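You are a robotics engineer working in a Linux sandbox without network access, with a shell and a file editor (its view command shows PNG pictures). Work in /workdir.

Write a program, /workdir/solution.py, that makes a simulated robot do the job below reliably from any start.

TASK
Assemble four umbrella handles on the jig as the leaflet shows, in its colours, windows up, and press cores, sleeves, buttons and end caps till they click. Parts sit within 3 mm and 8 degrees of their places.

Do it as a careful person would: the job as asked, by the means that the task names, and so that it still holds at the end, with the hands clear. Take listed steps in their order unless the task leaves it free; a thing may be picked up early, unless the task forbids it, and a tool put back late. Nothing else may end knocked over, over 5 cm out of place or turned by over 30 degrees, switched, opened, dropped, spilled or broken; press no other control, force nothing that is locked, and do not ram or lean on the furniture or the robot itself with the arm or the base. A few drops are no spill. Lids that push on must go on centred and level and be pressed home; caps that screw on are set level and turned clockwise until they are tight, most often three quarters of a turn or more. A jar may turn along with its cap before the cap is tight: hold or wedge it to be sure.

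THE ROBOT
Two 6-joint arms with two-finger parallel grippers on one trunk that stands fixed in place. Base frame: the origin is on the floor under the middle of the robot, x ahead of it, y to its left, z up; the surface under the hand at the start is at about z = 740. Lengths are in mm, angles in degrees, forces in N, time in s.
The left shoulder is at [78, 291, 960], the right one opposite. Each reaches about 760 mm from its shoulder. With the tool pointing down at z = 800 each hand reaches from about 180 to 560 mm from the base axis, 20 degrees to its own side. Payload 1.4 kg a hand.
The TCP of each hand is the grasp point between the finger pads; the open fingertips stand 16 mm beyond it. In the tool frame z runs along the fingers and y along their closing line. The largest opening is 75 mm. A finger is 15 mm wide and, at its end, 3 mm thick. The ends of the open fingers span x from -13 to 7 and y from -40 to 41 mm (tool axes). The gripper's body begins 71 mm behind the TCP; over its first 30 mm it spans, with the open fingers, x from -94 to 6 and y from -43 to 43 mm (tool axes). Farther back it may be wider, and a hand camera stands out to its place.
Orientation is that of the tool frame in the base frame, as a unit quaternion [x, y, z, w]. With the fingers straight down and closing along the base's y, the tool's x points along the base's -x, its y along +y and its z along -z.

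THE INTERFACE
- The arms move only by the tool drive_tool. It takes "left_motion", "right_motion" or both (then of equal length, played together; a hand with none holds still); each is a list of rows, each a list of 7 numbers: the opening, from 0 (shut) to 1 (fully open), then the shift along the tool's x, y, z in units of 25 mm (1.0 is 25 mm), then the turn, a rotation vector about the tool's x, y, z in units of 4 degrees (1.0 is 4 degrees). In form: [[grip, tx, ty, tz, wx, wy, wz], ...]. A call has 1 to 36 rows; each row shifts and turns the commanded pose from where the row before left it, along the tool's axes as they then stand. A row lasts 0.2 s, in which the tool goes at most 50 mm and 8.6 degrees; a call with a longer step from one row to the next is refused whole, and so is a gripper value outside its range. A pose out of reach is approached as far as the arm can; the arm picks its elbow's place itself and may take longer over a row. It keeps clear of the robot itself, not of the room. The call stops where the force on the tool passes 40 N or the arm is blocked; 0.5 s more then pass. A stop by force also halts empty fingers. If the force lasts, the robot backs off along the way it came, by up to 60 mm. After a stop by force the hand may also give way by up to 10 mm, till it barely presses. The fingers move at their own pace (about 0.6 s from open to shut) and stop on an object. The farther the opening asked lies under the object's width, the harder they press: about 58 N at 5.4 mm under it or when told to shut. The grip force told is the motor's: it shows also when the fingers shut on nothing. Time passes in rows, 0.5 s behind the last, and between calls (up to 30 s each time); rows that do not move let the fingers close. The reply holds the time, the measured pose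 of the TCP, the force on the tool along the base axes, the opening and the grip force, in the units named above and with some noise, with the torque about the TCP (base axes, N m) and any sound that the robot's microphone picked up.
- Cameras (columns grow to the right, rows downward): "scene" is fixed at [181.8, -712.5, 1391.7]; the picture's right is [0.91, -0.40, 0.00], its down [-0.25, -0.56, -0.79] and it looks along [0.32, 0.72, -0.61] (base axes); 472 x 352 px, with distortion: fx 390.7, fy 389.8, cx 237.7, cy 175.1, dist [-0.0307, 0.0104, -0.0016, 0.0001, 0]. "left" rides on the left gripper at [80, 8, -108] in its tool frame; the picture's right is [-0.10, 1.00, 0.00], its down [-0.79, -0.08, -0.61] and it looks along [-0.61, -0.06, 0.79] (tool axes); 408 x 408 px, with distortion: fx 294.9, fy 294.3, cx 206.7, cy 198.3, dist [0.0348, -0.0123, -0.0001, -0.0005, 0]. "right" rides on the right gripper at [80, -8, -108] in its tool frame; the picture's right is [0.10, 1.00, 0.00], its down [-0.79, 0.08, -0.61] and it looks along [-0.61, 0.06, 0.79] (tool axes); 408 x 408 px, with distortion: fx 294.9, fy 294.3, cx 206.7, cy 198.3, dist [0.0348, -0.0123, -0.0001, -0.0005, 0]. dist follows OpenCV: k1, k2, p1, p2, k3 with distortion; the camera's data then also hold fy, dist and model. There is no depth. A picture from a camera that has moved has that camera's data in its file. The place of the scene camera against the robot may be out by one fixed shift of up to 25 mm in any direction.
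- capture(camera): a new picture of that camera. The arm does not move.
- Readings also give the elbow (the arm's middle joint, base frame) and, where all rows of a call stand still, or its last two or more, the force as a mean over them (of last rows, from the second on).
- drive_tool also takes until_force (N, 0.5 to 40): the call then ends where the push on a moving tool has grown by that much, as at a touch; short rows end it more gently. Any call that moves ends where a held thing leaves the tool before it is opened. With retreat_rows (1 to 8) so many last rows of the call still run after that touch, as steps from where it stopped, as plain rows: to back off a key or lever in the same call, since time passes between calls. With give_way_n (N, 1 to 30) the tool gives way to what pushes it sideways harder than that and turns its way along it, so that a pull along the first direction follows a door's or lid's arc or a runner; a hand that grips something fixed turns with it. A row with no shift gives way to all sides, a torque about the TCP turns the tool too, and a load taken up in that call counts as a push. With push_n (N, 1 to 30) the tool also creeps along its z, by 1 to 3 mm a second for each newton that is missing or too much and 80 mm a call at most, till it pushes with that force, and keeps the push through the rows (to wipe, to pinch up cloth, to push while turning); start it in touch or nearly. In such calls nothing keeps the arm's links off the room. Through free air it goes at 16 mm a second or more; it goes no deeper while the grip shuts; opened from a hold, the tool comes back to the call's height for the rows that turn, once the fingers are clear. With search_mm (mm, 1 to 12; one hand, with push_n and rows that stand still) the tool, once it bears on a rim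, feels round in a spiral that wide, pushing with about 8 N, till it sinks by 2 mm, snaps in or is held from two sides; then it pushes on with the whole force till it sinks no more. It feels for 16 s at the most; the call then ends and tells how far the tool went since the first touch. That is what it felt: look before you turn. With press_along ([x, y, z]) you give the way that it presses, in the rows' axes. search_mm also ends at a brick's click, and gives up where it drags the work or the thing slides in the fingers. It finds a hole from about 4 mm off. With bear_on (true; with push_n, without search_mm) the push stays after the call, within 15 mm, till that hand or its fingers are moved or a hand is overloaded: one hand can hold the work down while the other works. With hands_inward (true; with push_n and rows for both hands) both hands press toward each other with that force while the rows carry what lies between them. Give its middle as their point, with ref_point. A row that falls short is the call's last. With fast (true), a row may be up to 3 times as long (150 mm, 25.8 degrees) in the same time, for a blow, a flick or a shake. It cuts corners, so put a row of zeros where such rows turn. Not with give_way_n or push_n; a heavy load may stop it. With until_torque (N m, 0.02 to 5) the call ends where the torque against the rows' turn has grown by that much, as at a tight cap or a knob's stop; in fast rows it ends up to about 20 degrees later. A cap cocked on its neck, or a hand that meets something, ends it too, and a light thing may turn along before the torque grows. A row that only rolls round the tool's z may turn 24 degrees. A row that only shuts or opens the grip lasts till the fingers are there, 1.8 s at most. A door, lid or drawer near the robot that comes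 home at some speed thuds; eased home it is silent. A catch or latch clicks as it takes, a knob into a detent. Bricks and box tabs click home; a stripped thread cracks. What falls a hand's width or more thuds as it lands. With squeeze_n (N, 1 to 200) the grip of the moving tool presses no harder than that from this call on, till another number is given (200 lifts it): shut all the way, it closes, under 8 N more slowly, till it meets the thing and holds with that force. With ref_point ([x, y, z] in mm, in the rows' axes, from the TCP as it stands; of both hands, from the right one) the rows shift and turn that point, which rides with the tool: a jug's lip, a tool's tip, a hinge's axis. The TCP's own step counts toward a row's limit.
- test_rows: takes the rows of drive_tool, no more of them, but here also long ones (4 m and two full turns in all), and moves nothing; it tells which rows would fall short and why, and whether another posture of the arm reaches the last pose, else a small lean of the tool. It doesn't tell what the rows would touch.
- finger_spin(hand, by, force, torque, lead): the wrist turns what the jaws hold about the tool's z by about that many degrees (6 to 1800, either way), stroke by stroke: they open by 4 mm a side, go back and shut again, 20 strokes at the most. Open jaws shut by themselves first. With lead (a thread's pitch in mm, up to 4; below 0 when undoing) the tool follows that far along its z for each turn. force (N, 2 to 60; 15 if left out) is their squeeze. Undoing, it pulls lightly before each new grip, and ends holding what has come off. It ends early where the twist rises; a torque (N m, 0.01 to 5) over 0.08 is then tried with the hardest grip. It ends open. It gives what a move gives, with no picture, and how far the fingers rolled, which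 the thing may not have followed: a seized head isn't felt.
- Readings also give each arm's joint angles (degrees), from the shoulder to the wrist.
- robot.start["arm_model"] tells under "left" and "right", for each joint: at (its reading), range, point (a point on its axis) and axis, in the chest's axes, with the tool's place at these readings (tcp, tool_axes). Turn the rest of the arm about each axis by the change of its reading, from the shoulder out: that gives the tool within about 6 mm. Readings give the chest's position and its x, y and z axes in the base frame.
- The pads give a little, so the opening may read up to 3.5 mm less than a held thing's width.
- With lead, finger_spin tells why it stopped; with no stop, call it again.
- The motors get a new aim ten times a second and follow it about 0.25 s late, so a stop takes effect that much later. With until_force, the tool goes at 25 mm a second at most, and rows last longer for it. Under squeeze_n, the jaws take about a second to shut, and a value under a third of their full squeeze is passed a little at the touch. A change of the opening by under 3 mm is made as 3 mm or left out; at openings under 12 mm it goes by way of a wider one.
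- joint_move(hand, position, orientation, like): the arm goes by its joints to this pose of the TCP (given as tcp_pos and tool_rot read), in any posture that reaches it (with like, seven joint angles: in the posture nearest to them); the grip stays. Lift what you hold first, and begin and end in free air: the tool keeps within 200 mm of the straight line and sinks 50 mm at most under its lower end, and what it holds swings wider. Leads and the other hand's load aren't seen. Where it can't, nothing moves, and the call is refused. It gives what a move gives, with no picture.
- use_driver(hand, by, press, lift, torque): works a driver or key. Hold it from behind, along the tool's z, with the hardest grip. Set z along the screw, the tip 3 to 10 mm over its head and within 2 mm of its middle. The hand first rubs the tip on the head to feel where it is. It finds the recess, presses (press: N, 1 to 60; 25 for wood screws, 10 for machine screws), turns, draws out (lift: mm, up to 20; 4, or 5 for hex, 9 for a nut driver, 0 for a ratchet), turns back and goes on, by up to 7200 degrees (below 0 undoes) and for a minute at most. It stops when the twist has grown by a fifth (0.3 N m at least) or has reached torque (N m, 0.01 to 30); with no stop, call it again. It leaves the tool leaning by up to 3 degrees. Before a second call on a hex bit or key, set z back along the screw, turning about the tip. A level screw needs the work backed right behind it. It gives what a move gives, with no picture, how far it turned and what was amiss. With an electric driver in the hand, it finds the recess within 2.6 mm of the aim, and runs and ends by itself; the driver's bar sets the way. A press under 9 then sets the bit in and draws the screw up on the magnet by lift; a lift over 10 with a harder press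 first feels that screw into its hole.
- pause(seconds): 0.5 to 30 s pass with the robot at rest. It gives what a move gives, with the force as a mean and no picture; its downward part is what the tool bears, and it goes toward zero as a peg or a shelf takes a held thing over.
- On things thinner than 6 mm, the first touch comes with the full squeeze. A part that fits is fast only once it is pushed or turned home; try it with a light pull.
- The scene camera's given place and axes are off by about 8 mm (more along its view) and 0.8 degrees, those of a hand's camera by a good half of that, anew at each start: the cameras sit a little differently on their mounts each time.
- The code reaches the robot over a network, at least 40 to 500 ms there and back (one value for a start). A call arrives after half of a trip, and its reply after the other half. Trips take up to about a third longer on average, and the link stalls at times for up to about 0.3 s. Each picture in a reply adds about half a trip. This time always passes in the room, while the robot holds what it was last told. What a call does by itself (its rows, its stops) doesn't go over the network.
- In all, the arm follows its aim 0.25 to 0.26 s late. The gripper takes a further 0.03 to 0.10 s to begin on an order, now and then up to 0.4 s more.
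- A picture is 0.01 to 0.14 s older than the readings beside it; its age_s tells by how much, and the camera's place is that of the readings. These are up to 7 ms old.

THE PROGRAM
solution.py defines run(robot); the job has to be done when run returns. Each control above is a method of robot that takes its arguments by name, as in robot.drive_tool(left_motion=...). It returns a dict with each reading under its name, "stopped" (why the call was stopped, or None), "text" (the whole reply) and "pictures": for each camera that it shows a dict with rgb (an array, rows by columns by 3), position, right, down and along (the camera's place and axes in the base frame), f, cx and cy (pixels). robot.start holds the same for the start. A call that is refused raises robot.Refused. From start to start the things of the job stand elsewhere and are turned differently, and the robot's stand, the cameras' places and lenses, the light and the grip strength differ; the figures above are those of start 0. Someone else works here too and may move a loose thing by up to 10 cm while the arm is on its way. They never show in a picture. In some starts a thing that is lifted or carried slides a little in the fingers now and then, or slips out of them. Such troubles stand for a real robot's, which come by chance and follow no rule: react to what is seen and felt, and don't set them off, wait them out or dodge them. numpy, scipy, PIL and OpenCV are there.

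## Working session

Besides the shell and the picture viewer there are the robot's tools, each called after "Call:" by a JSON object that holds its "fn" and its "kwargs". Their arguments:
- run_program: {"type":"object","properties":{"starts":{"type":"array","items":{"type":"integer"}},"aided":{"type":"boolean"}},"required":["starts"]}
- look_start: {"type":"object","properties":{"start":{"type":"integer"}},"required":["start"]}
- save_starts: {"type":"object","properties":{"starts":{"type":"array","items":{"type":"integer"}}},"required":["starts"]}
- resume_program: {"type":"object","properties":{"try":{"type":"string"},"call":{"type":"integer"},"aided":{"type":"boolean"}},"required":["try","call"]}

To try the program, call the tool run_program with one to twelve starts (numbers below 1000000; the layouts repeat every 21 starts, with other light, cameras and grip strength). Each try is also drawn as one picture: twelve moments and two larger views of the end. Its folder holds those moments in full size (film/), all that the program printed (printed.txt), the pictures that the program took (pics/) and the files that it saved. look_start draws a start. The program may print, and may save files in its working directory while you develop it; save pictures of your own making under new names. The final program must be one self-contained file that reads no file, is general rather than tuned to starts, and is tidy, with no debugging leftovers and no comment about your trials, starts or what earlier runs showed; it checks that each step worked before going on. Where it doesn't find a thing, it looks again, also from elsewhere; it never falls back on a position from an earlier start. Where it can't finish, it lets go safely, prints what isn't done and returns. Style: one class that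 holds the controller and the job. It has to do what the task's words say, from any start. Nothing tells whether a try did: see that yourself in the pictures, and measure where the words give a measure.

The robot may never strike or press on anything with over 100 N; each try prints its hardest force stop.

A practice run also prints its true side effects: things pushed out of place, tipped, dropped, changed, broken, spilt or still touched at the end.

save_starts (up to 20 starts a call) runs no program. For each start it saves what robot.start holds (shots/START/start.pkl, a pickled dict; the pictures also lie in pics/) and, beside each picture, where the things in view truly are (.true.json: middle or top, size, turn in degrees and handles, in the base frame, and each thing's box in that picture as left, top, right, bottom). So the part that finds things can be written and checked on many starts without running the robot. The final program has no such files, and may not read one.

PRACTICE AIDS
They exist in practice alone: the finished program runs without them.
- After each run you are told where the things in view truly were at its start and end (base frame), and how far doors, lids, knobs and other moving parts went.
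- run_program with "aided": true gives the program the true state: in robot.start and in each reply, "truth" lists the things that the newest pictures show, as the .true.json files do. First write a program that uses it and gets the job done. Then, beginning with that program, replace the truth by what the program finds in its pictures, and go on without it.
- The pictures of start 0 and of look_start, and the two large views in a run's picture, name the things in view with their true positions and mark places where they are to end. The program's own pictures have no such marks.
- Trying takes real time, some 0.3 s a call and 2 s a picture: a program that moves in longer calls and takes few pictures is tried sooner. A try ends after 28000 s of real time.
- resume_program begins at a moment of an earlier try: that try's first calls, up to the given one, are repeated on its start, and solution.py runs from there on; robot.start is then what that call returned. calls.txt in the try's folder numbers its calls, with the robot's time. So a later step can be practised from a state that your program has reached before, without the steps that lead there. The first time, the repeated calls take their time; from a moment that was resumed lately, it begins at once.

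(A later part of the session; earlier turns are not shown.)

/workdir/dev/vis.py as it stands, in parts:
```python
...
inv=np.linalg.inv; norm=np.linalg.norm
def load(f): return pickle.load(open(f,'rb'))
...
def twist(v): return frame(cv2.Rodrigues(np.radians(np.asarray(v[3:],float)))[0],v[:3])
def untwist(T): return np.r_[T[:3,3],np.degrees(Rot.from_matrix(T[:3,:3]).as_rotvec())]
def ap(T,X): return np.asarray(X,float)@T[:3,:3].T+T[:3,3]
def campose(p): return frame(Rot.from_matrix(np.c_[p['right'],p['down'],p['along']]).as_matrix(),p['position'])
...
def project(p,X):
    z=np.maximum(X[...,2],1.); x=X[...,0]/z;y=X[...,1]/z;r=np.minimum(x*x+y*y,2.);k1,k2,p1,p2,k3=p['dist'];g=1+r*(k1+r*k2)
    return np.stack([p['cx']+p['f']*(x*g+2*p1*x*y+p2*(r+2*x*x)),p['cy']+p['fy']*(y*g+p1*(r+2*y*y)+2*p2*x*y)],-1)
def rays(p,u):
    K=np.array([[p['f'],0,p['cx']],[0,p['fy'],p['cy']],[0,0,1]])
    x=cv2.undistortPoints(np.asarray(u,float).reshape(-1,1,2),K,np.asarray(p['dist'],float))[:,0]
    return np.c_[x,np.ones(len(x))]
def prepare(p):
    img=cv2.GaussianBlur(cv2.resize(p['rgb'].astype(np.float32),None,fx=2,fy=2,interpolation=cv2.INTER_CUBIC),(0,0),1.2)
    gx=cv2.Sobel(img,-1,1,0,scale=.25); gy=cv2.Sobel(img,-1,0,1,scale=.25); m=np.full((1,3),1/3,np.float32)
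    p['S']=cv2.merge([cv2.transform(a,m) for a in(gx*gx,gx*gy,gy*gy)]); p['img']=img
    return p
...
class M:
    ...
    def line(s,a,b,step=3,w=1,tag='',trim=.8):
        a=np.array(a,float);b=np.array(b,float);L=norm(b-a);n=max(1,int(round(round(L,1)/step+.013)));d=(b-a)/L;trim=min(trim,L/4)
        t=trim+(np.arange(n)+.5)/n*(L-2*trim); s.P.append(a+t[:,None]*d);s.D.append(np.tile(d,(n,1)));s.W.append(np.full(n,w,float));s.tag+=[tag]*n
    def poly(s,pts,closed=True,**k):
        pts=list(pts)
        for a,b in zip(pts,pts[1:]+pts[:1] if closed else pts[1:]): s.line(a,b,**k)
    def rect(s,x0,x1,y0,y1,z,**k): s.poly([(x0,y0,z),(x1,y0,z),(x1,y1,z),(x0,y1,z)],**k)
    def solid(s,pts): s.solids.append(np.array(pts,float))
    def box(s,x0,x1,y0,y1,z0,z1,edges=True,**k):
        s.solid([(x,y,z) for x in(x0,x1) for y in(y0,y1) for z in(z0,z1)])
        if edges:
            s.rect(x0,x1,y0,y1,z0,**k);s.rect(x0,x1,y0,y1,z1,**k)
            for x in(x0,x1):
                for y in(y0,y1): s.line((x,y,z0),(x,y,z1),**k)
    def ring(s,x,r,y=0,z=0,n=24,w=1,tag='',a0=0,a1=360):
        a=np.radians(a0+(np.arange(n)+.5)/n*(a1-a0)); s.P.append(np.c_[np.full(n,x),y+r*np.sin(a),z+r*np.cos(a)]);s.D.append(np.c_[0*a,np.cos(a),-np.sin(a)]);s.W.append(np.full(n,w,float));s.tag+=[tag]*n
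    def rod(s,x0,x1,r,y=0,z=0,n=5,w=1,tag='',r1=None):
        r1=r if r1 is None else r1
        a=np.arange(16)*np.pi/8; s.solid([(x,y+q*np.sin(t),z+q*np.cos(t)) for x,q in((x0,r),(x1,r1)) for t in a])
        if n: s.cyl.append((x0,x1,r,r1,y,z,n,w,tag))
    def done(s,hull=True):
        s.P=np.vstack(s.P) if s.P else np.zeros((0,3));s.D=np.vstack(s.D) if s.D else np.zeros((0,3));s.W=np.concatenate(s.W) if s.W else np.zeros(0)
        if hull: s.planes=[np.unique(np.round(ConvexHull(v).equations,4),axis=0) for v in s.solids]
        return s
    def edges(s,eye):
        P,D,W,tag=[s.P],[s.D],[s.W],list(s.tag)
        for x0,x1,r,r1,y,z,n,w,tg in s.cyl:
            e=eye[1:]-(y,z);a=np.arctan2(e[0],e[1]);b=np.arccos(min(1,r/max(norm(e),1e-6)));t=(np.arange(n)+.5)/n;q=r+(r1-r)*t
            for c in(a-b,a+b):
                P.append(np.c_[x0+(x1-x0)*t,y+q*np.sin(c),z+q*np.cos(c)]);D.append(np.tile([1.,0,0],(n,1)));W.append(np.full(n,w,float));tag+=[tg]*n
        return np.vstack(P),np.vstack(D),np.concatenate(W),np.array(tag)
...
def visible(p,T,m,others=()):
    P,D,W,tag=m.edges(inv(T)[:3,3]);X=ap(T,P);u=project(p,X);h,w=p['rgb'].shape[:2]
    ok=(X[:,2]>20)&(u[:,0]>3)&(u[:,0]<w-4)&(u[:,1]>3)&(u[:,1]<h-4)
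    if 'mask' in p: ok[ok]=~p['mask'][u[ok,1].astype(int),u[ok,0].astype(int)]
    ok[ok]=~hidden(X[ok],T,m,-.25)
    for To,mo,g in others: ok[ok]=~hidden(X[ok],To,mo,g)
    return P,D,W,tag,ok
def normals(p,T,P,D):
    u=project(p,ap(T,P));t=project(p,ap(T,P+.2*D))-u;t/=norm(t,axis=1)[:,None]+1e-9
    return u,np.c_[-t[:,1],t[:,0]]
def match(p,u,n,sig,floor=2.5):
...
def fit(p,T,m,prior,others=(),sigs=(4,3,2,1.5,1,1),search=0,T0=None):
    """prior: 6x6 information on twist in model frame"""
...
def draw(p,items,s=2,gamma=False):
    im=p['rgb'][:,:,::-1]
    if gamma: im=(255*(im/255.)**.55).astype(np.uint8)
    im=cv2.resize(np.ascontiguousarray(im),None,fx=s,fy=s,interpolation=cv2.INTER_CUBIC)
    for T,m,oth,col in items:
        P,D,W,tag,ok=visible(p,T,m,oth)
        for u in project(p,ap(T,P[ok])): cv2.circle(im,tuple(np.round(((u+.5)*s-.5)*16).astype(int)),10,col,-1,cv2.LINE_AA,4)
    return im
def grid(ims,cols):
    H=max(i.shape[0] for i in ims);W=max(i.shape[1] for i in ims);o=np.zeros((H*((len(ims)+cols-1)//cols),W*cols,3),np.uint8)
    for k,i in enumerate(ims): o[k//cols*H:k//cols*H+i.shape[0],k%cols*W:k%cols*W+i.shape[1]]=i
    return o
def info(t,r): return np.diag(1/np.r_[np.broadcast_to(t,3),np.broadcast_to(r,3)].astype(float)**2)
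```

View /workdir/tmp/a.png

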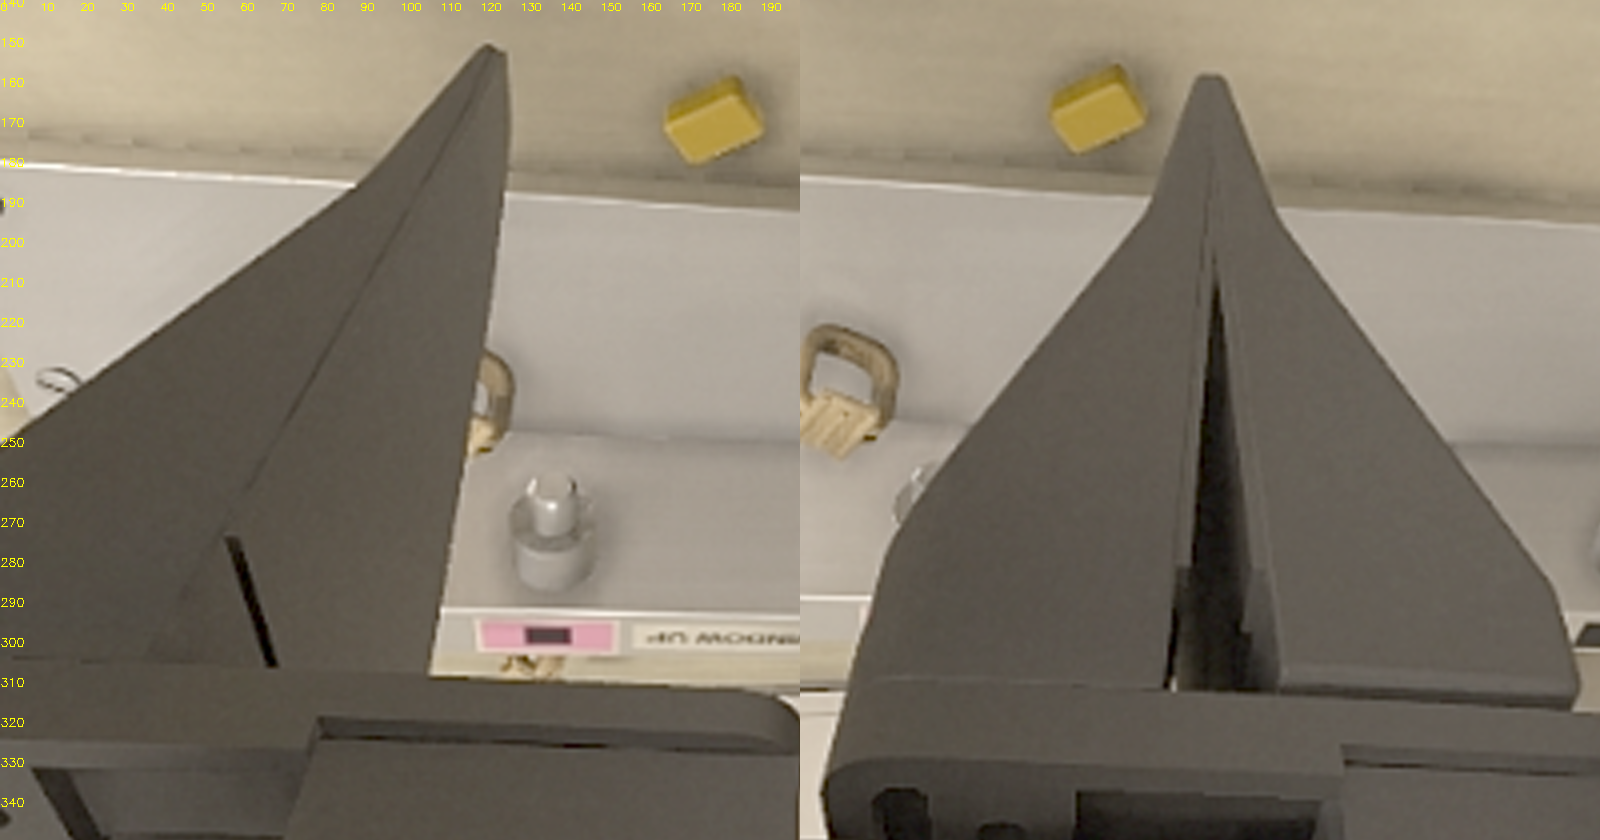

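```bash
cd /workdir; cat >> dev/vis.py <<'E'
NOM={'right':twist([80.37,-8.28,-107.76,-30.58,-27.75,81.13]),'left':twist([78.79,7.66,-107.94,-28.45,-31.37,91.8])}
def shapefit(items,build,par,sig0,poses,priors,sigs=(3,2,1.5,1,1),verbose=True):
    """items: (pic, posekey, arg, pre, others); T = pre @ poses[key]; priors[key]=(T0,info); build(par,arg,hull)"""
    names=list(sig0); keys=list(poses); N=len(names); p0=dict(par); par=dict(par)
    for sig in sigs:
        H=np.zeros((N+6*len(keys),)*2); g=np.zeros(len(H)); cache={}; res=[]; tags=[]
        for p,key,arg,pre,oth in items:
            if arg not in cache: cache[arg]=[build(par,arg,True)]+[build({**par,k:par[k]+1e-3},arg,False) for k in names]
            ms=cache[arg]; T=pre@poses[key]
            P,D,W,tag,ok=visible(p,T,ms[0],oth)
            if ok.sum()<5: continue
            u,n=normals(p,T,P[ok],D[ok]); r,w=match(p,u,n,sig); eye=inv(T)[:3,3]
            J=[]
            for m in ms[1:]:
                Q=m.edges(eye)[0]; J.append((n*(project(p,ap(T,Q[ok]))-u)).sum(1)/1e-3 if len(Q)==len(P) else 0*r)
            J+=[(n*(project(p,ap(T@twist(e*.01),P[ok]))-u)).sum(1)/.01 for e in np.eye(6)]
            J=np.stack(J,1); ww=W[ok]*w/(1+(r/(.5*sig))**2)/(.7*sig)**2
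            ix=np.r_[np.arange(N),N+6*keys.index(key)+np.arange(6)]
            H[np.ix_(ix,ix)]+=J.T@(J*ww[:,None]); g[ix]+=J.T@(ww*r); res.append(np.c_[r,w]); tags+=list(tag[ok])
        for i,k in enumerate(names): H[i,i]+=sig0[k]**-2; g[i]+=(p0[k]-par[k])*sig0[k]**-2
        for i,k in enumerate(keys):
            ix=slice(N+6*i,N+6*i+6); T0,I=priors[k]; H[ix,ix]+=I; g[ix]+=I@untwist(inv(poses[k])@T0)
        d=np.linalg.solve(H,g)
        for i,k in enumerate(names): par[k]+=d[i]
        for i,k in enumerate(keys): poses[k]=poses[k]@twist(d[N+6*i:N+6*i+6])
    res=np.vstack(res); tags=np.array(tags); sd=np.sqrt(np.diag(inv(H)))
    if verbose:
        print(' '.join('%s=%.2f(%.2f)'%(k,par[k],sd[i]) for i,k in enumerate(names)))
        print(' | '.join('%s n%d w%.2f mad%.2f'%(t,(tags==t).sum(),res[tags==t,1].mean(),np.median(np.abs(res[tags==t,0]))) for t in np.unique(tags)))
    return par
E
cat > dev/fing.py <<'E'
import sys;sys.path.insert(0,'dev')
from vis import *
np.set_printoptions(precision=2,suppress=True,linewidth=200)
def build(par,gap,hull=True):
    m=M()
    for s in(-1,1):
        V=lambda k:(par[k+'x'],s*(gap/2+par[k+'y']),par[k+'z'])
        def L(a,b,n,tag):
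            a=np.array(V(a));b=np.array(V(b));m.line(a,b,step=round(norm(b-a),1)/n,tag=tag,trim=.4)
        L('a','b',10,'ab');L('b','c',16,'bc')
        if gap>40: L('e','f',5,'ef');L('f','g',6,'fg');L('g','h',6,'gh');L('h','i',6,'hi')
        a=np.array(V('t'));m.line(a-(0,.6,0),a+(0,.6,0),step=.4,tag='tip',trim=0)
    return m.done(hull)
if __name__=='__main__':
    C=NOM['right']@twist([0,0,8,0,0,0]); p=load('runs/008_start21/cap_000_right_fing.pkl')['pic']
    def bp(u,ax,v):
        d=C[:3,:3]@rays(p,[u])[0]; return C[:3,3]+d*(v-C[ax,3])/d[ax]
    par={}
    for k,u in dict(a=(118,151.5),b=(87,186),c=(10,242),t=(121,151)).items():
        X=bp(u,0,6); print(k,X); par.update({k+'x':X[0],k+'y':-X[1]-37.5,k+'z':X[2]})
    for k,u in dict(e=(123.5,153),f=(124.5,173),g=(120.5,205),h=(115.5,245),i=(108,290)).items():
        X=bp(u,1,-37.5); print(k,X); par.update({k+'x':X[0],k+'y':0.,k+'z':X[2]})
    items=[];poses={};priors={}
    D=[(f.split('/')[1],h,d['pictures'][h],d[h+'_finger_gap']) for f in glob.glob('shots/*/start.pkl') for d in[load(f)] for h in('left','right')]
    D+=[(f.split('/')[1][9:],d['cam'],d['pic'],d['r'][d['cam']+'_finger_gap']) for f in glob.glob('runs/008*/*fing*') for d in[load(f)]]
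    for s,h,p,g in D:
        prepare(p); del p['img']; g=round(g*5)/5; items.append((p,(s,h),g,np.eye(4),())); T0=inv(NOM[h]); priors[s,h]=(T0,info(4,.4))
        if (s,h) not in poses:
            m=build(par,g); best=[]
            for dz in(-10,-5,0,5,10):
                T,H,q,_=fit(p,twist([0,0,dz,0,0,0])@T0,m,info(6,.4),search=25,T0=T0); best.append((q,dz,T))
            poses[s,h]=max(best,key=lambda b:b[0])[2]
    sig0={k:(5. if k[1]!='z' or k[0] in 'tb' else .01) for k in par}
    for k in 'efghi': sig0[k+'y']=1.
    sig0['tx']=1.; sig0['ty']=.01; par['ty']=.9
    for rep in range(3):
        par=shapefit(items,build,par,sig0,poses,priors,sigs=(3,2,1.5,1,1,.8))
        Q=[]
        for p,key,g,_,_ in items[:80]:
            m=build(par,g); T0=priors[key][0]
            best=[fit(p,poses[key],m,info(6,.4),sigs=(1,),T0=T0)]
            if best[0][2]<.6: best+=[fit(p,twist([0,0,dz,0,0,0])@T0,m,info(6,.4),search=25,T0=T0) for dz in(-10,-5,0,5,10)]
            b=max(best,key=lambda b:b[2]); poses[key]=b[0]; Q.append(b[2])
        print(np.sort(Q)[[0,1,2,5,20,40,79]])
    for h in('left','right'):
        E=np.array([untwist(inv(NOM[h])@inv(T)) for k,T in poses.items() if k[1]==h]); print(h,E.mean(0),E.std(0),np.abs(E).max(0))
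    pickle.dump((par,poses),open('dev/fing.pkl','wb'))
    cv2.imwrite('tmp/a.png',grid([draw(p,[(poses[k],build(par,g),(),(0,255,0))],2)[240:640] for p,k,g,_,_ in items[:2]+items[-2:]],2))
E
time python3 dev/fing.py
```

```text
a [  6.   -41.73  18.57]
b [  6.   -46.78  -9.37]
c [  6.   -59.28 -39.67]
t [  6.   -40.54  19.26]
e [  9.48 -37.5   11.69]
f [ -0.01 -37.5   10.42]
g [ -9.54 -37.5   -0.7 ]
h [-20.99 -37.5  -13.79]
i [-30.61 -37.5  -29.4 ]
ax=6.35(0.42) ay=1.42(0.10) az=18.57(0.01) bx=6.45(0.41) by=7.46(0.04) bz=-15.21(0.23) cx=6.47(0.41) cy=17.69(0.13) cz=-39.67(0.01) tx=6.07(0.55) ty=0.90(0.01) tz=12.00(0.78) ex=-1.43(1.14) ey=-0.13(0.06) ez=11.69(0.01) fx=-4.06(0.45) fy=-0.38(0.06) fz=10.43(0.01) gx=-16.04(0.51) gy=-0.04(0.06) gz=-0.70(0.01) hx=-27.31(0.50) hy=0.59(0.06) hz=-13.79(0.01) ix=-41.85(0.57) iy=1.66(0.08) iz=-29.40(0.01)
ab n2320 w0.86 mad0.14 | bc n3712 w0.96 mad0.06 | ef n980 w0.95 mad0.08 | fg n1176 w0.94 mad0.09 | gh n1176 w0.96 mad0.08 | hi n1176 w0.96 mad0.09 | tip n696 w0.94 mad0.21
[0.67 0.8  0.84 0.87 0.9  0.92 0.95]
ax=6.17(0.42) ay=1.45(0.10) az=18.57(0.01) bx=6.23(0.41) by=7.48(0.04) bz=-14.77(0.22) cx=6.27(0.41) cy=17.87(0.13) cz=-39.67(0.01) tx=6.06(0.55) ty=0.90(0.01) tz=12.19(0.78) ex=-6.45(0.52) ey=0.17(0.09) ez=11.69(0.01) fx=-4.73(0.46) fy=-0.36(0.07) fz=10.43(0.01) gx=-16.74(0.51) gy=-0.02(0.06) gz=-0.71(0.01) hx=-28.07(0.50) hy=0.65(0.06) hz=-13.79(0.01) ix=-42.61(0.57) iy=1.71(0.08) iz=-29.40(0.01)
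ab n2320 w0.87 mad0.14 | bc n3712 w0.96 mad0.06 | ef n980 w0.94 mad0.08 | fg n1176 w0.94 mad0.09 | gh n1176 w0.96 mad0.08 | hi n1176 w0.96 mad0.09 | tip n696 w0.94 mad0.21
[0.66 0.79 0.84 0.87 0.9  0.92 0.96]
ax=6.13(0.42) ay=1.42(0.10) az=18.57(0.01) bx=6.18(0.41) by=7.47(0.04) bz=-14.86(0.22) cx=6.20(0.41) cy=17.85(0.13) cz=-39.67(0.01) tx=5.98(0.55) ty=0.90(0.01) tz=12.12(0.77) ex=-5.77(0.47) ey=0.06(0.08) ez=11.69(0.01) fx=-4.43(0.45) fy=-0.41(0.07) fz=10.43(0.01) gx=-16.71(0.51) gy=-0.02(0.06) gz=-0.71(0.01) hx=-28.00(0.50) hy=0.63(0.06) hz=-13.79(0.01) ix=-42.60(0.57) iy=1.71(0.08) iz=-29.40(0.01)
ab n2320 w0.86 mad0.15 | bc n3712 w0.96 mad0.06 | ef n980 w0.93 mad0.09 | fg n1176 w0.94 mad0.10 | gh n1176 w0.96 mad0.08 | hi n1176 w0.96 mad0.09 | tip n696 w0.94 mad0.21
[0.72 0.78 0.83 0.86 0.9  0.92 0.95]
left [ 0.71  0.84 -3.    0.01  0.06  0.04] [2.02 2.6  4.74 0.2  0.16 0.28] [ 4.64  6.38 13.35  0.42  0.41  0.84]
right [ 0.71  2.26 -0.99 -0.01  0.12  0.04] [2.83 2.67 4.88 0.25 0.14 0.24] [ 6.38  8.26 10.99  0.84  0.42  0.71]
real	0m39.797s
user	0m38.375s
sys	0m3.060s
```

```bash
cd /workdir; cat > tmp/t.py <<'E'
import sys;sys.path.insert(0,'dev')
from fing import *
par,poses=load('dev/fing.pkl')
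for k in par:
    if k[1]=='z': par[k]+=2.5
for k in poses: poses[k]=poses[k]@twist([0,0,-2.5,0,0,0])
par.update(az=15.,ay=2.5,ex=4.,ez=15.,ey=0,fx=-4.4,fz=12.9,tz=15.,tx=5.8)
D=[(f.split('/')[1],h,d['pictures'][h],d[h+'_finger_gap']) for f in glob.glob('shots/*/start.pkl') for d in[load(f)] for h in('left','right')]
D+=[(f.split('/')[1][9:],d['cam'],d['pic'],d['r'][d['cam']+'_finger_gap']) for f in sorted(glob.glob('runs/008*/*fing*')) for d in[load(f)]]
items=[];priors={}
for s,h,p,g in D:
    prepare(p); del p['img']; g=round(g*5)/5; items.append((p,(s,h),g,np.eye(4),())); priors[s,h]=(inv(NOM[h]),info(3.5,.35))
sig0={k:5. for k in par}
for k in('az','cz','gz','hz','iz','ty','ex','ey','tx'): sig0[k]=.01
par=shapefit(items,build,par,sig0,poses,priors,sigs=(2,1.5,1.5,1,1,.8,.8,.8))
for h in('left','right'):
    E=np.array([untwist(inv(NOM[h])@inv(T)) for k,T in poses.items() if k[1]==h]); print(h,E.mean(0),E.std(0),np.abs(E).max(0))
pickle.dump((par,poses),open('dev/fing2.pkl','wb'))
ims=[]
for p,k,g,_,_ in [it for it in items[80:] if it[1]==('21','right')][::2]:
    im=draw(p,[(poses[k],build(par,g),(),(0,255,0))],10,True)
    for s in(-1,1):
        u=(project(p,ap(poses[k],[0,s*g/2,5]))*10).astype(int); ims.append(im[u[1]-200:u[1]+200,u[0]-130:u[0]+130])
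cv2.imwrite('tmp/a.png',grid(ims,6))
E
python3 tmp/t.py
```

```text
ax=5.85(0.31) ay=2.83(0.08) az=15.00(0.01) bx=6.05(0.30) by=7.45(0.04) bz=-11.87(0.31) cx=6.20(0.31) cy=17.88(0.15) cz=-37.17(0.01) tx=5.80(0.01) ty=0.90(0.01) tz=15.06(0.58) ex=4.00(0.01) ey=0.00(0.01) ez=15.19(0.30) fx=-5.02(0.35) fy=0.02(0.07) fz=15.18(0.36) gx=-17.24(0.44) gy=0.04(0.05) gz=1.79(0.01) hx=-28.97(0.49) hy=0.80(0.07) hz=-11.29(0.01) ix=-43.19(0.53) iy=1.79(0.08) iz=-26.90(0.01)
ab n2320 w0.95 mad0.07 | bc n3712 w0.96 mad0.05 | ef n980 w0.95 mad0.07 | fg n1176 w0.94 mad0.08 | gh n1176 w0.96 mad0.07 | hi n1176 w0.96 mad0.09 | tip n696 w0.94 mad0.20
left [ 0.6  -0.78 -0.8   0.02  0.11  0.05] [1.99 2.6  4.77 0.21 0.19 0.29] [ 4.2   6.29 11.1   0.48  0.58  0.86]
right [ 0.68  0.6   1.23 -0.02  0.12  0.01] [2.82 2.65 4.91 0.26 0.17 0.24] [ 6.32  7.78 13.51  0.88  0.45  0.66]
```

View /workdir/tmp/a.png

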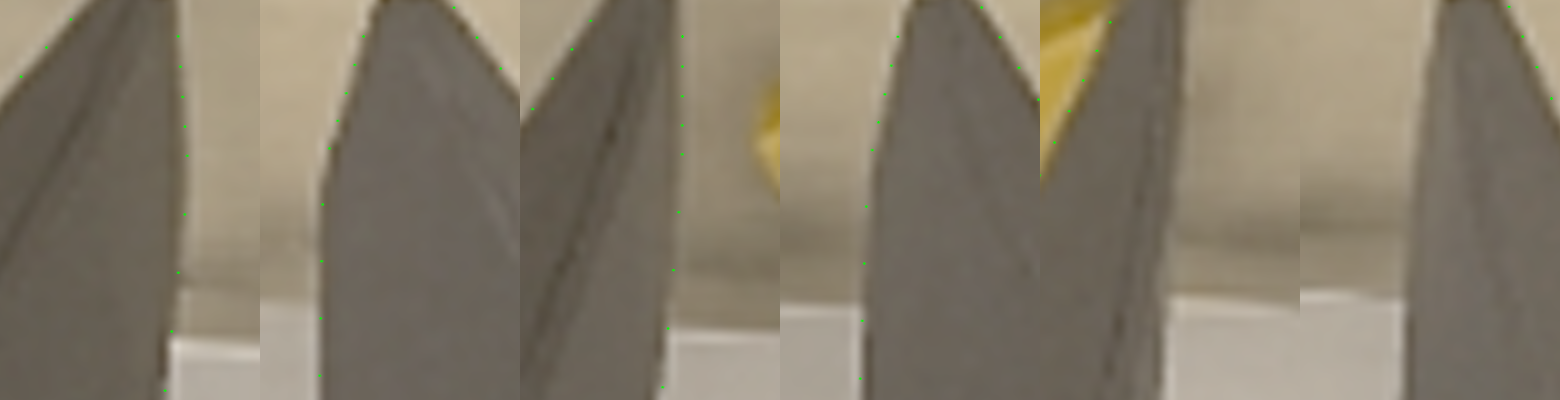

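```bash
cd /workdir
cat > dev/models.py <<'E'
from vis import *
def gripper(gap):
    m=M()
    for s in(-1,1):
        V=lambda x,y,z:(x,s*(gap/2+y),z)
        m.poly([V(5.85,2.83,15.7),V(6.05,7.45,-11.17),V(6.2,17.88,-36.47)],closed=False,step=2,trim=.4)
        if gap>40: m.poly([V(4,0,15.9),V(-5,0,15.9),V(-17.24,.04,2.5),V(-28.97,.8,-10.6),V(-43.2,1.8,-26.2)],closed=False,step=2.5,trim=.4)
        m.line(V(5.8,.3,15.76),V(5.8,1.5,15.76),step=.4,trim=0)
    return m.done()
def handsolid(gap):
    m=M()
    for s in(-1,1):
        V=lambda x,y,z:(x,s*(gap/2+y),z)
        m.solid([V(x,y,z) for z,x0,t in((16,-5,2.8),(-11,-29.5,7.5)) for x in(x0,6) for y in(0,t)])
        m.solid([V(x,y,z) for z,x0,t in((-11,-29.5,7.5),(-48,-68,23),(-60,-94,23)) for x in(x0,6) for y in(0,t)])
    m.box(-94,8,-48,48,-100,-56,edges=False); m.box(-94,8,-gap/2-26,gap/2+26,-72,-54,edges=False)
    return m.done()
JIG=dict(pitch=76,hl=150,hp=150,wt=15,top=15,pz=-32,pth=8,px=-70,lx=7.5,lw=13,lh=5.5,iw=5,ih=3.5,cr=8,cl=12,pr=4,pl=22,sy=141,s1=-61,s2=-12,sr=3.5,tw=19,th=5.)
def jig(J=JIG,arg=None,hull=True):
    m=M(); g=type('o',(),J)
    m.box(0,g.wt,-g.hl,g.hl,g.pz,g.top,edges=False); m.box(g.px,g.wt,-g.hp,g.hp,g.pz-g.pth,g.pz,edges=False)
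    m.line((0,-g.hl,g.top),(0,g.hl,g.top),step=7,tag='wf',w=.5); m.line((g.wt,-g.hl,g.top),(g.wt,g.hl,g.top),step=7,tag='wb',w=.5)
    m.line((g.px,-g.hp,g.pz),(g.px,g.hp,g.pz),step=7,tag='pf',w=.5);m.line((g.px,-g.hp,g.pz-g.pth),(g.px,g.hp,g.pz-g.pth),step=7,tag='pb',w=.5)
    m.line((0,-g.hl,g.pz),(0,g.hl,g.pz),step=7,tag='corner',w=.2)
    for s in(-1,1):
        m.line((0,s*g.hl,g.top),(g.wt,s*g.hl,g.top),tag='we');m.line((0,s*g.hl,g.top),(0,s*g.hl,g.pz),step=4,tag='wv');m.line((g.px,s*g.hp,g.pz),(0,s*g.hp,g.pz),step=4,tag='pe')
        m.line((g.wt,s*g.hl,g.top),(g.wt,s*g.hl,g.pz),step=4,tag='wv2')
        for x in(g.s1,g.s2):
            a=np.arange(10)*np.pi/5; m.P.append(np.c_[x+g.sr*np.cos(a),s*g.sy+g.sr*np.sin(a),0*a+g.pz]);m.D.append(np.c_[-np.sin(a),np.cos(a),0*a]);m.W.append(0*a+.5);m.tag+=['screw']*10
    for k in range(4):
        y=(1.5-k)*g.pitch
        m.rect(g.lx-g.lh,g.lx+g.lh,y-g.lw,y+g.lw,g.top,tag='lab',step=2.3);m.rect(g.lx-g.ih,g.lx+g.ih,y-g.iw,y+g.iw,g.top,tag='in',step=1.9)
        m.rod(-g.cl,0,g.cr,y,tag='col',n=4);m.rod(-g.pl,-g.cl,g.pr,y,n=3,tag='pin');m.ring(-g.cl,g.cr,y,n=14,tag='colr',w=.5);m.ring(-g.pl,J.get('er',3),y,n=8,tag='pinr',w=.5)
    return m.done(hull)
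E
cat > dev/jigfit.py <<'E'
import sys;sys.path.insert(0,'dev')
from models import *
np.set_printoptions(precision=2,suppress=True,linewidth=200)
_,he=load('dev/fing2.pkl'); he={k:T@twist([0,0,-.7,0,0,0]) for k,T in he.items()}
J0=twist([528,72,780,0,0,0])
def getdata():
    out=[]
    for f in sorted(glob.glob('runs/008*/cap*'))+sorted(glob.glob('runs/006*/cap*peg*'))+sorted(glob.glob('runs/010*/cap*table*'))+sorted(glob.glob('runs/010*/cap*wall*'))[:10]:
        d=load(f);s=f.split('/')[1][9:];h=d['cam'];p=prepare(d['pic']);del p['img']
        d.update(f=f,s=s,h=h,C=he[s,h],tool=campose(p)@inv(NOM[h]),oth=[(he[s,h],handsolid(d['r'][h+'_finger_gap']),1.5)]); out.append(d)
    return out
if __name__=='__main__':
    D=getdata(); m=jig(); poses={}; Q={}
    for d in D:
        T0=d['C']@inv(d['tool'])@J0; best=[]
        Ad=lambda T:T
        for dz in(-12,0,12):
          for rz in(-4,0,4):
            best.append(fit(d['pic'],twist([0,0,dz,0,0,rz])@T0,m,info(20,4),d['oth'],search=36,sigs=(6,4,3,2,1.5,1)))
        b=max(best,key=lambda b:b[2]); poses[d['f']]=b[0]; Q[d['f']]=b[2]
    print(np.array(list(Q.values())))
    pickle.dump((poses,Q),open('dev/jig0.pkl','wb'))
    cv2.imwrite('tmp/a.png',grid([draw(d['pic'],[(poses[d['f']],m,d['oth'],(0,255,0))],1.5)[:480] for d in D[5:40:4]],3))
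E
time python3 dev/jigfit.py
```

```text
[0.45 0.46 0.52 0.41 0.42 0.45 0.64 0.64 0.63 0.67 0.66 0.61 0.61 0.67 0.51 0.49 0.58 0.62 0.71 0.52 0.56 0.66 0.6  0.55 0.63 0.65 0.5  0.63 0.47 0.5  0.48 0.47 0.42 0.44 0.44 0.47 0.43 0.48 0.44
 0.45 0.41 0.49 0.53 0.43 0.55 0.54 0.65 0.64 0.62 0.66 0.61 0.59 0.62 0.62 0.62 0.72 0.61 0.59 0.64 0.63 0.55 0.6  0.62 0.71 0.62 0.63 0.63 0.6  0.37 0.37 0.41 0.4  0.48 0.47 0.53 0.64 0.67 0.67
 0.53 0.62 0.63 0.67 0.54 0.51 0.64 0.61 0.71 0.63 0.48 0.43 0.53 0.55 0.66 0.69 0.48 0.66 0.49 0.49 0.49 0.46 0.46 0.43 0.44 0.45 0.46 0.44 0.44 0.43 0.51 0.45 0.53 0.54 0.52 0.52 0.66 0.68 0.67
 0.67 0.63 0.63 0.63 0.68 0.65 0.73 0.65 0.59 0.68 0.66 0.6  0.66 0.62 0.73 0.67 0.66 0.68 0.67 0.46 0.6  0.56 0.53 0.57 0.56 0.45 0.65 0.65 0.69 0.65 0.62 0.59 0.68 0.54 0.51 0.58 0.65 0.71 0.66
 0.46 0.64 0.49 0.61 0.65 0.68 0.5  0.66 0.53 0.48 0.52 0.45 0.46 0.45 0.46 0.46 0.45 0.49 0.46 0.48 0.44 0.52 0.59 0.58 0.59 0.56 0.71 0.73 0.68 0.72 0.66 0.64 0.67 0.68 0.68 0.76 0.69 0.62 0.74
 0.68 0.62 0.67 0.68 0.75 0.69 0.69 0.72 0.67 0.65 0.42 0.7  0.61 0.6  0.66 0.7  0.35 0.38 0.39 0.32 0.41 0.5  0.42 0.41 0.4  0.38 0.42 0.51 0.43 0.35 0.53 0.58 0.56 0.57 0.58 0.37 0.51 0.42 0.52
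 0.47]
real	8m41.635s
user	11m33.791s
sys	0m31.906s
```

View /workdir/tmp/a.png

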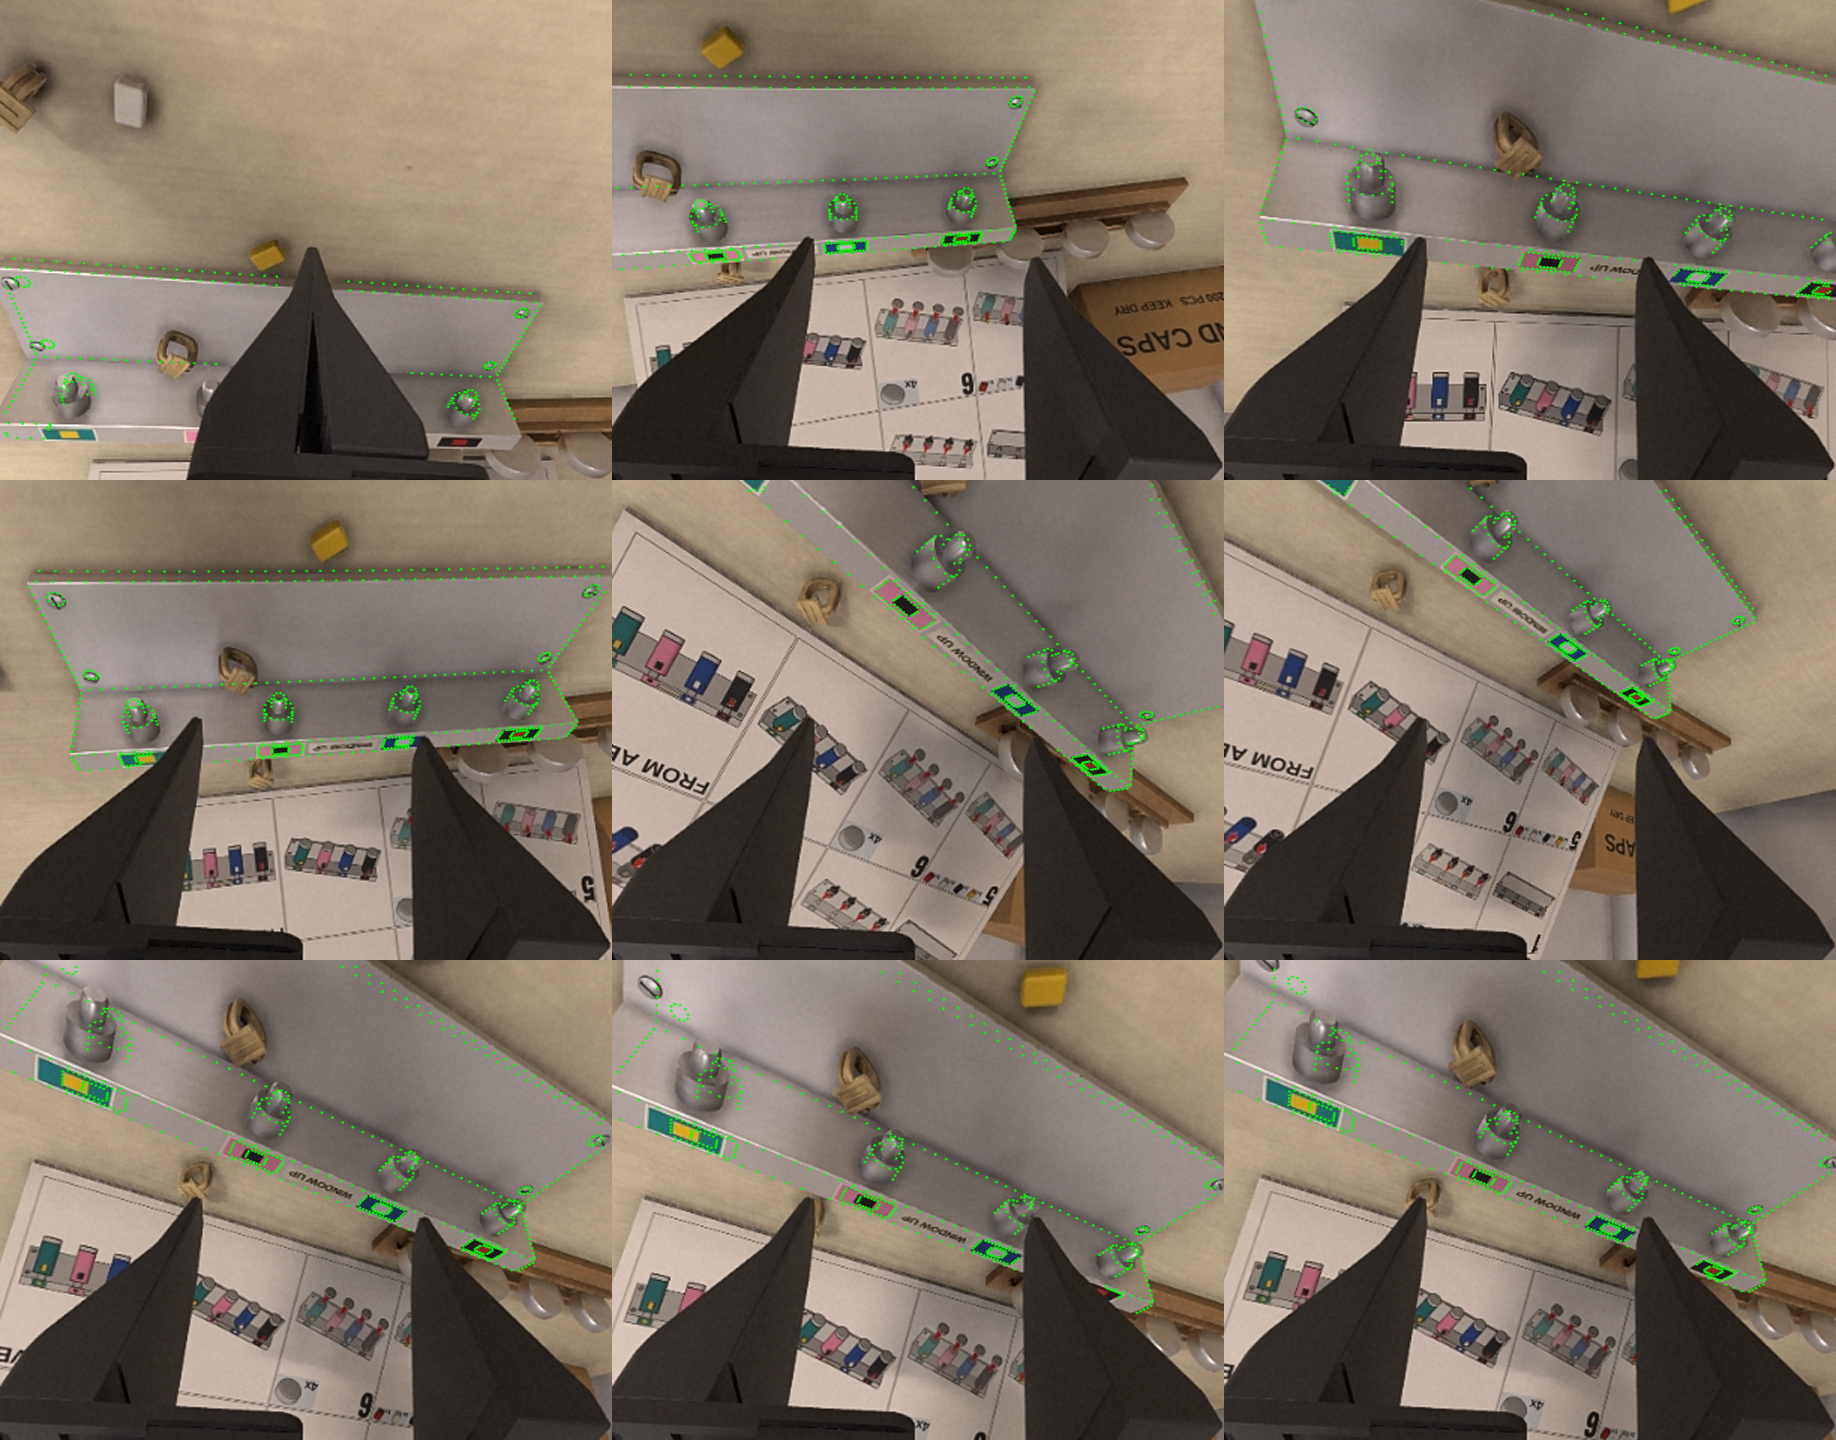

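```bash
cd /workdir; sed -i '1i import os; os.environ["OPENBLAS_NUM_THREADS"]="1"' dev/vis.py; cat > tmp/t.py <<'E'
import sys;sys.path.insert(0,'dev')
from jigfit import *
D=getdata(); poses,Q=load('dev/jig0.pkl')
G=[d for d in D if Q[d['f']]>.64]
items=[(d['pic'],d['f'],0,np.eye(4),d['oth']) for d in G]
P={d['f']:poses[d['f']] for d in G}; pri={k:(T,info(30,5)) for k,T in P.items()}
par=dict(JIG,er=3.); sig0={k:2. for k in par if k not in('pitch','tw','th')}
par=shapefit(items,jig,par,sig0,P,pri,sigs=(3,3,2,2,1.5,1.5,1,1,1))
poses.update(P); pickle.dump((par,poses,[d['f'] for d in G]),open('dev/jig1.pkl','wb'))
m=jig(par)
G=sorted(G,key=lambda d:norm(poses[d['f']][:3,3]))[:4]
cv2.imwrite('tmp/a.png',grid([draw(d['pic'],[(poses[d['f']],m,d['oth'],(0,255,0))],2.2)[:480] for d in G],2))
E
time python3 tmp/t.py
```

```text
hl=151.52(0.04) hp=151.56(0.05) wt=16.46(0.03) top=13.23(0.03) pz=-32.17(0.07) pth=-0.01(0.09) px=-70.42(0.04) lx=8.74(0.02) lw=13.04(0.01) lh=5.49(0.01) iw=4.63(0.01) ih=3.36(0.01) cr=8.50(0.01) cl=13.24(0.04) pr=4.64(0.02) pl=23.11(0.04) sy=142.09(0.07) s1=-60.84(0.08) s2=-12.20(0.08) sr=4.06(0.04) er=3.47(0.03)
col n1720 w0.80 mad0.19 | colr n2431 w0.77 mad0.19 | corner n2027 w0.64 mad0.35 | in n3920 w0.96 mad0.10 | lab n6870 w0.94 mad0.10 | pb n1347 w0.95 mad0.09 | pe n888 w0.75 mad0.13 | pf n1347 w0.95 mad0.09 | pin n1252 w0.80 mad0.23 | pinr n1648 w0.80 mad0.22 | screw n1015 w0.87 mad0.33 | wb n2340 w0.81 mad0.17 | we n287 w0.84 mad0.23 | wf n2282 w0.80 mad0.35 | wv n577 w0.75 mad0.19 | wv2 n53 w0.89 mad0.37
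real	0m33.625s
user	0m29.252s
sys	0m4.266s
```

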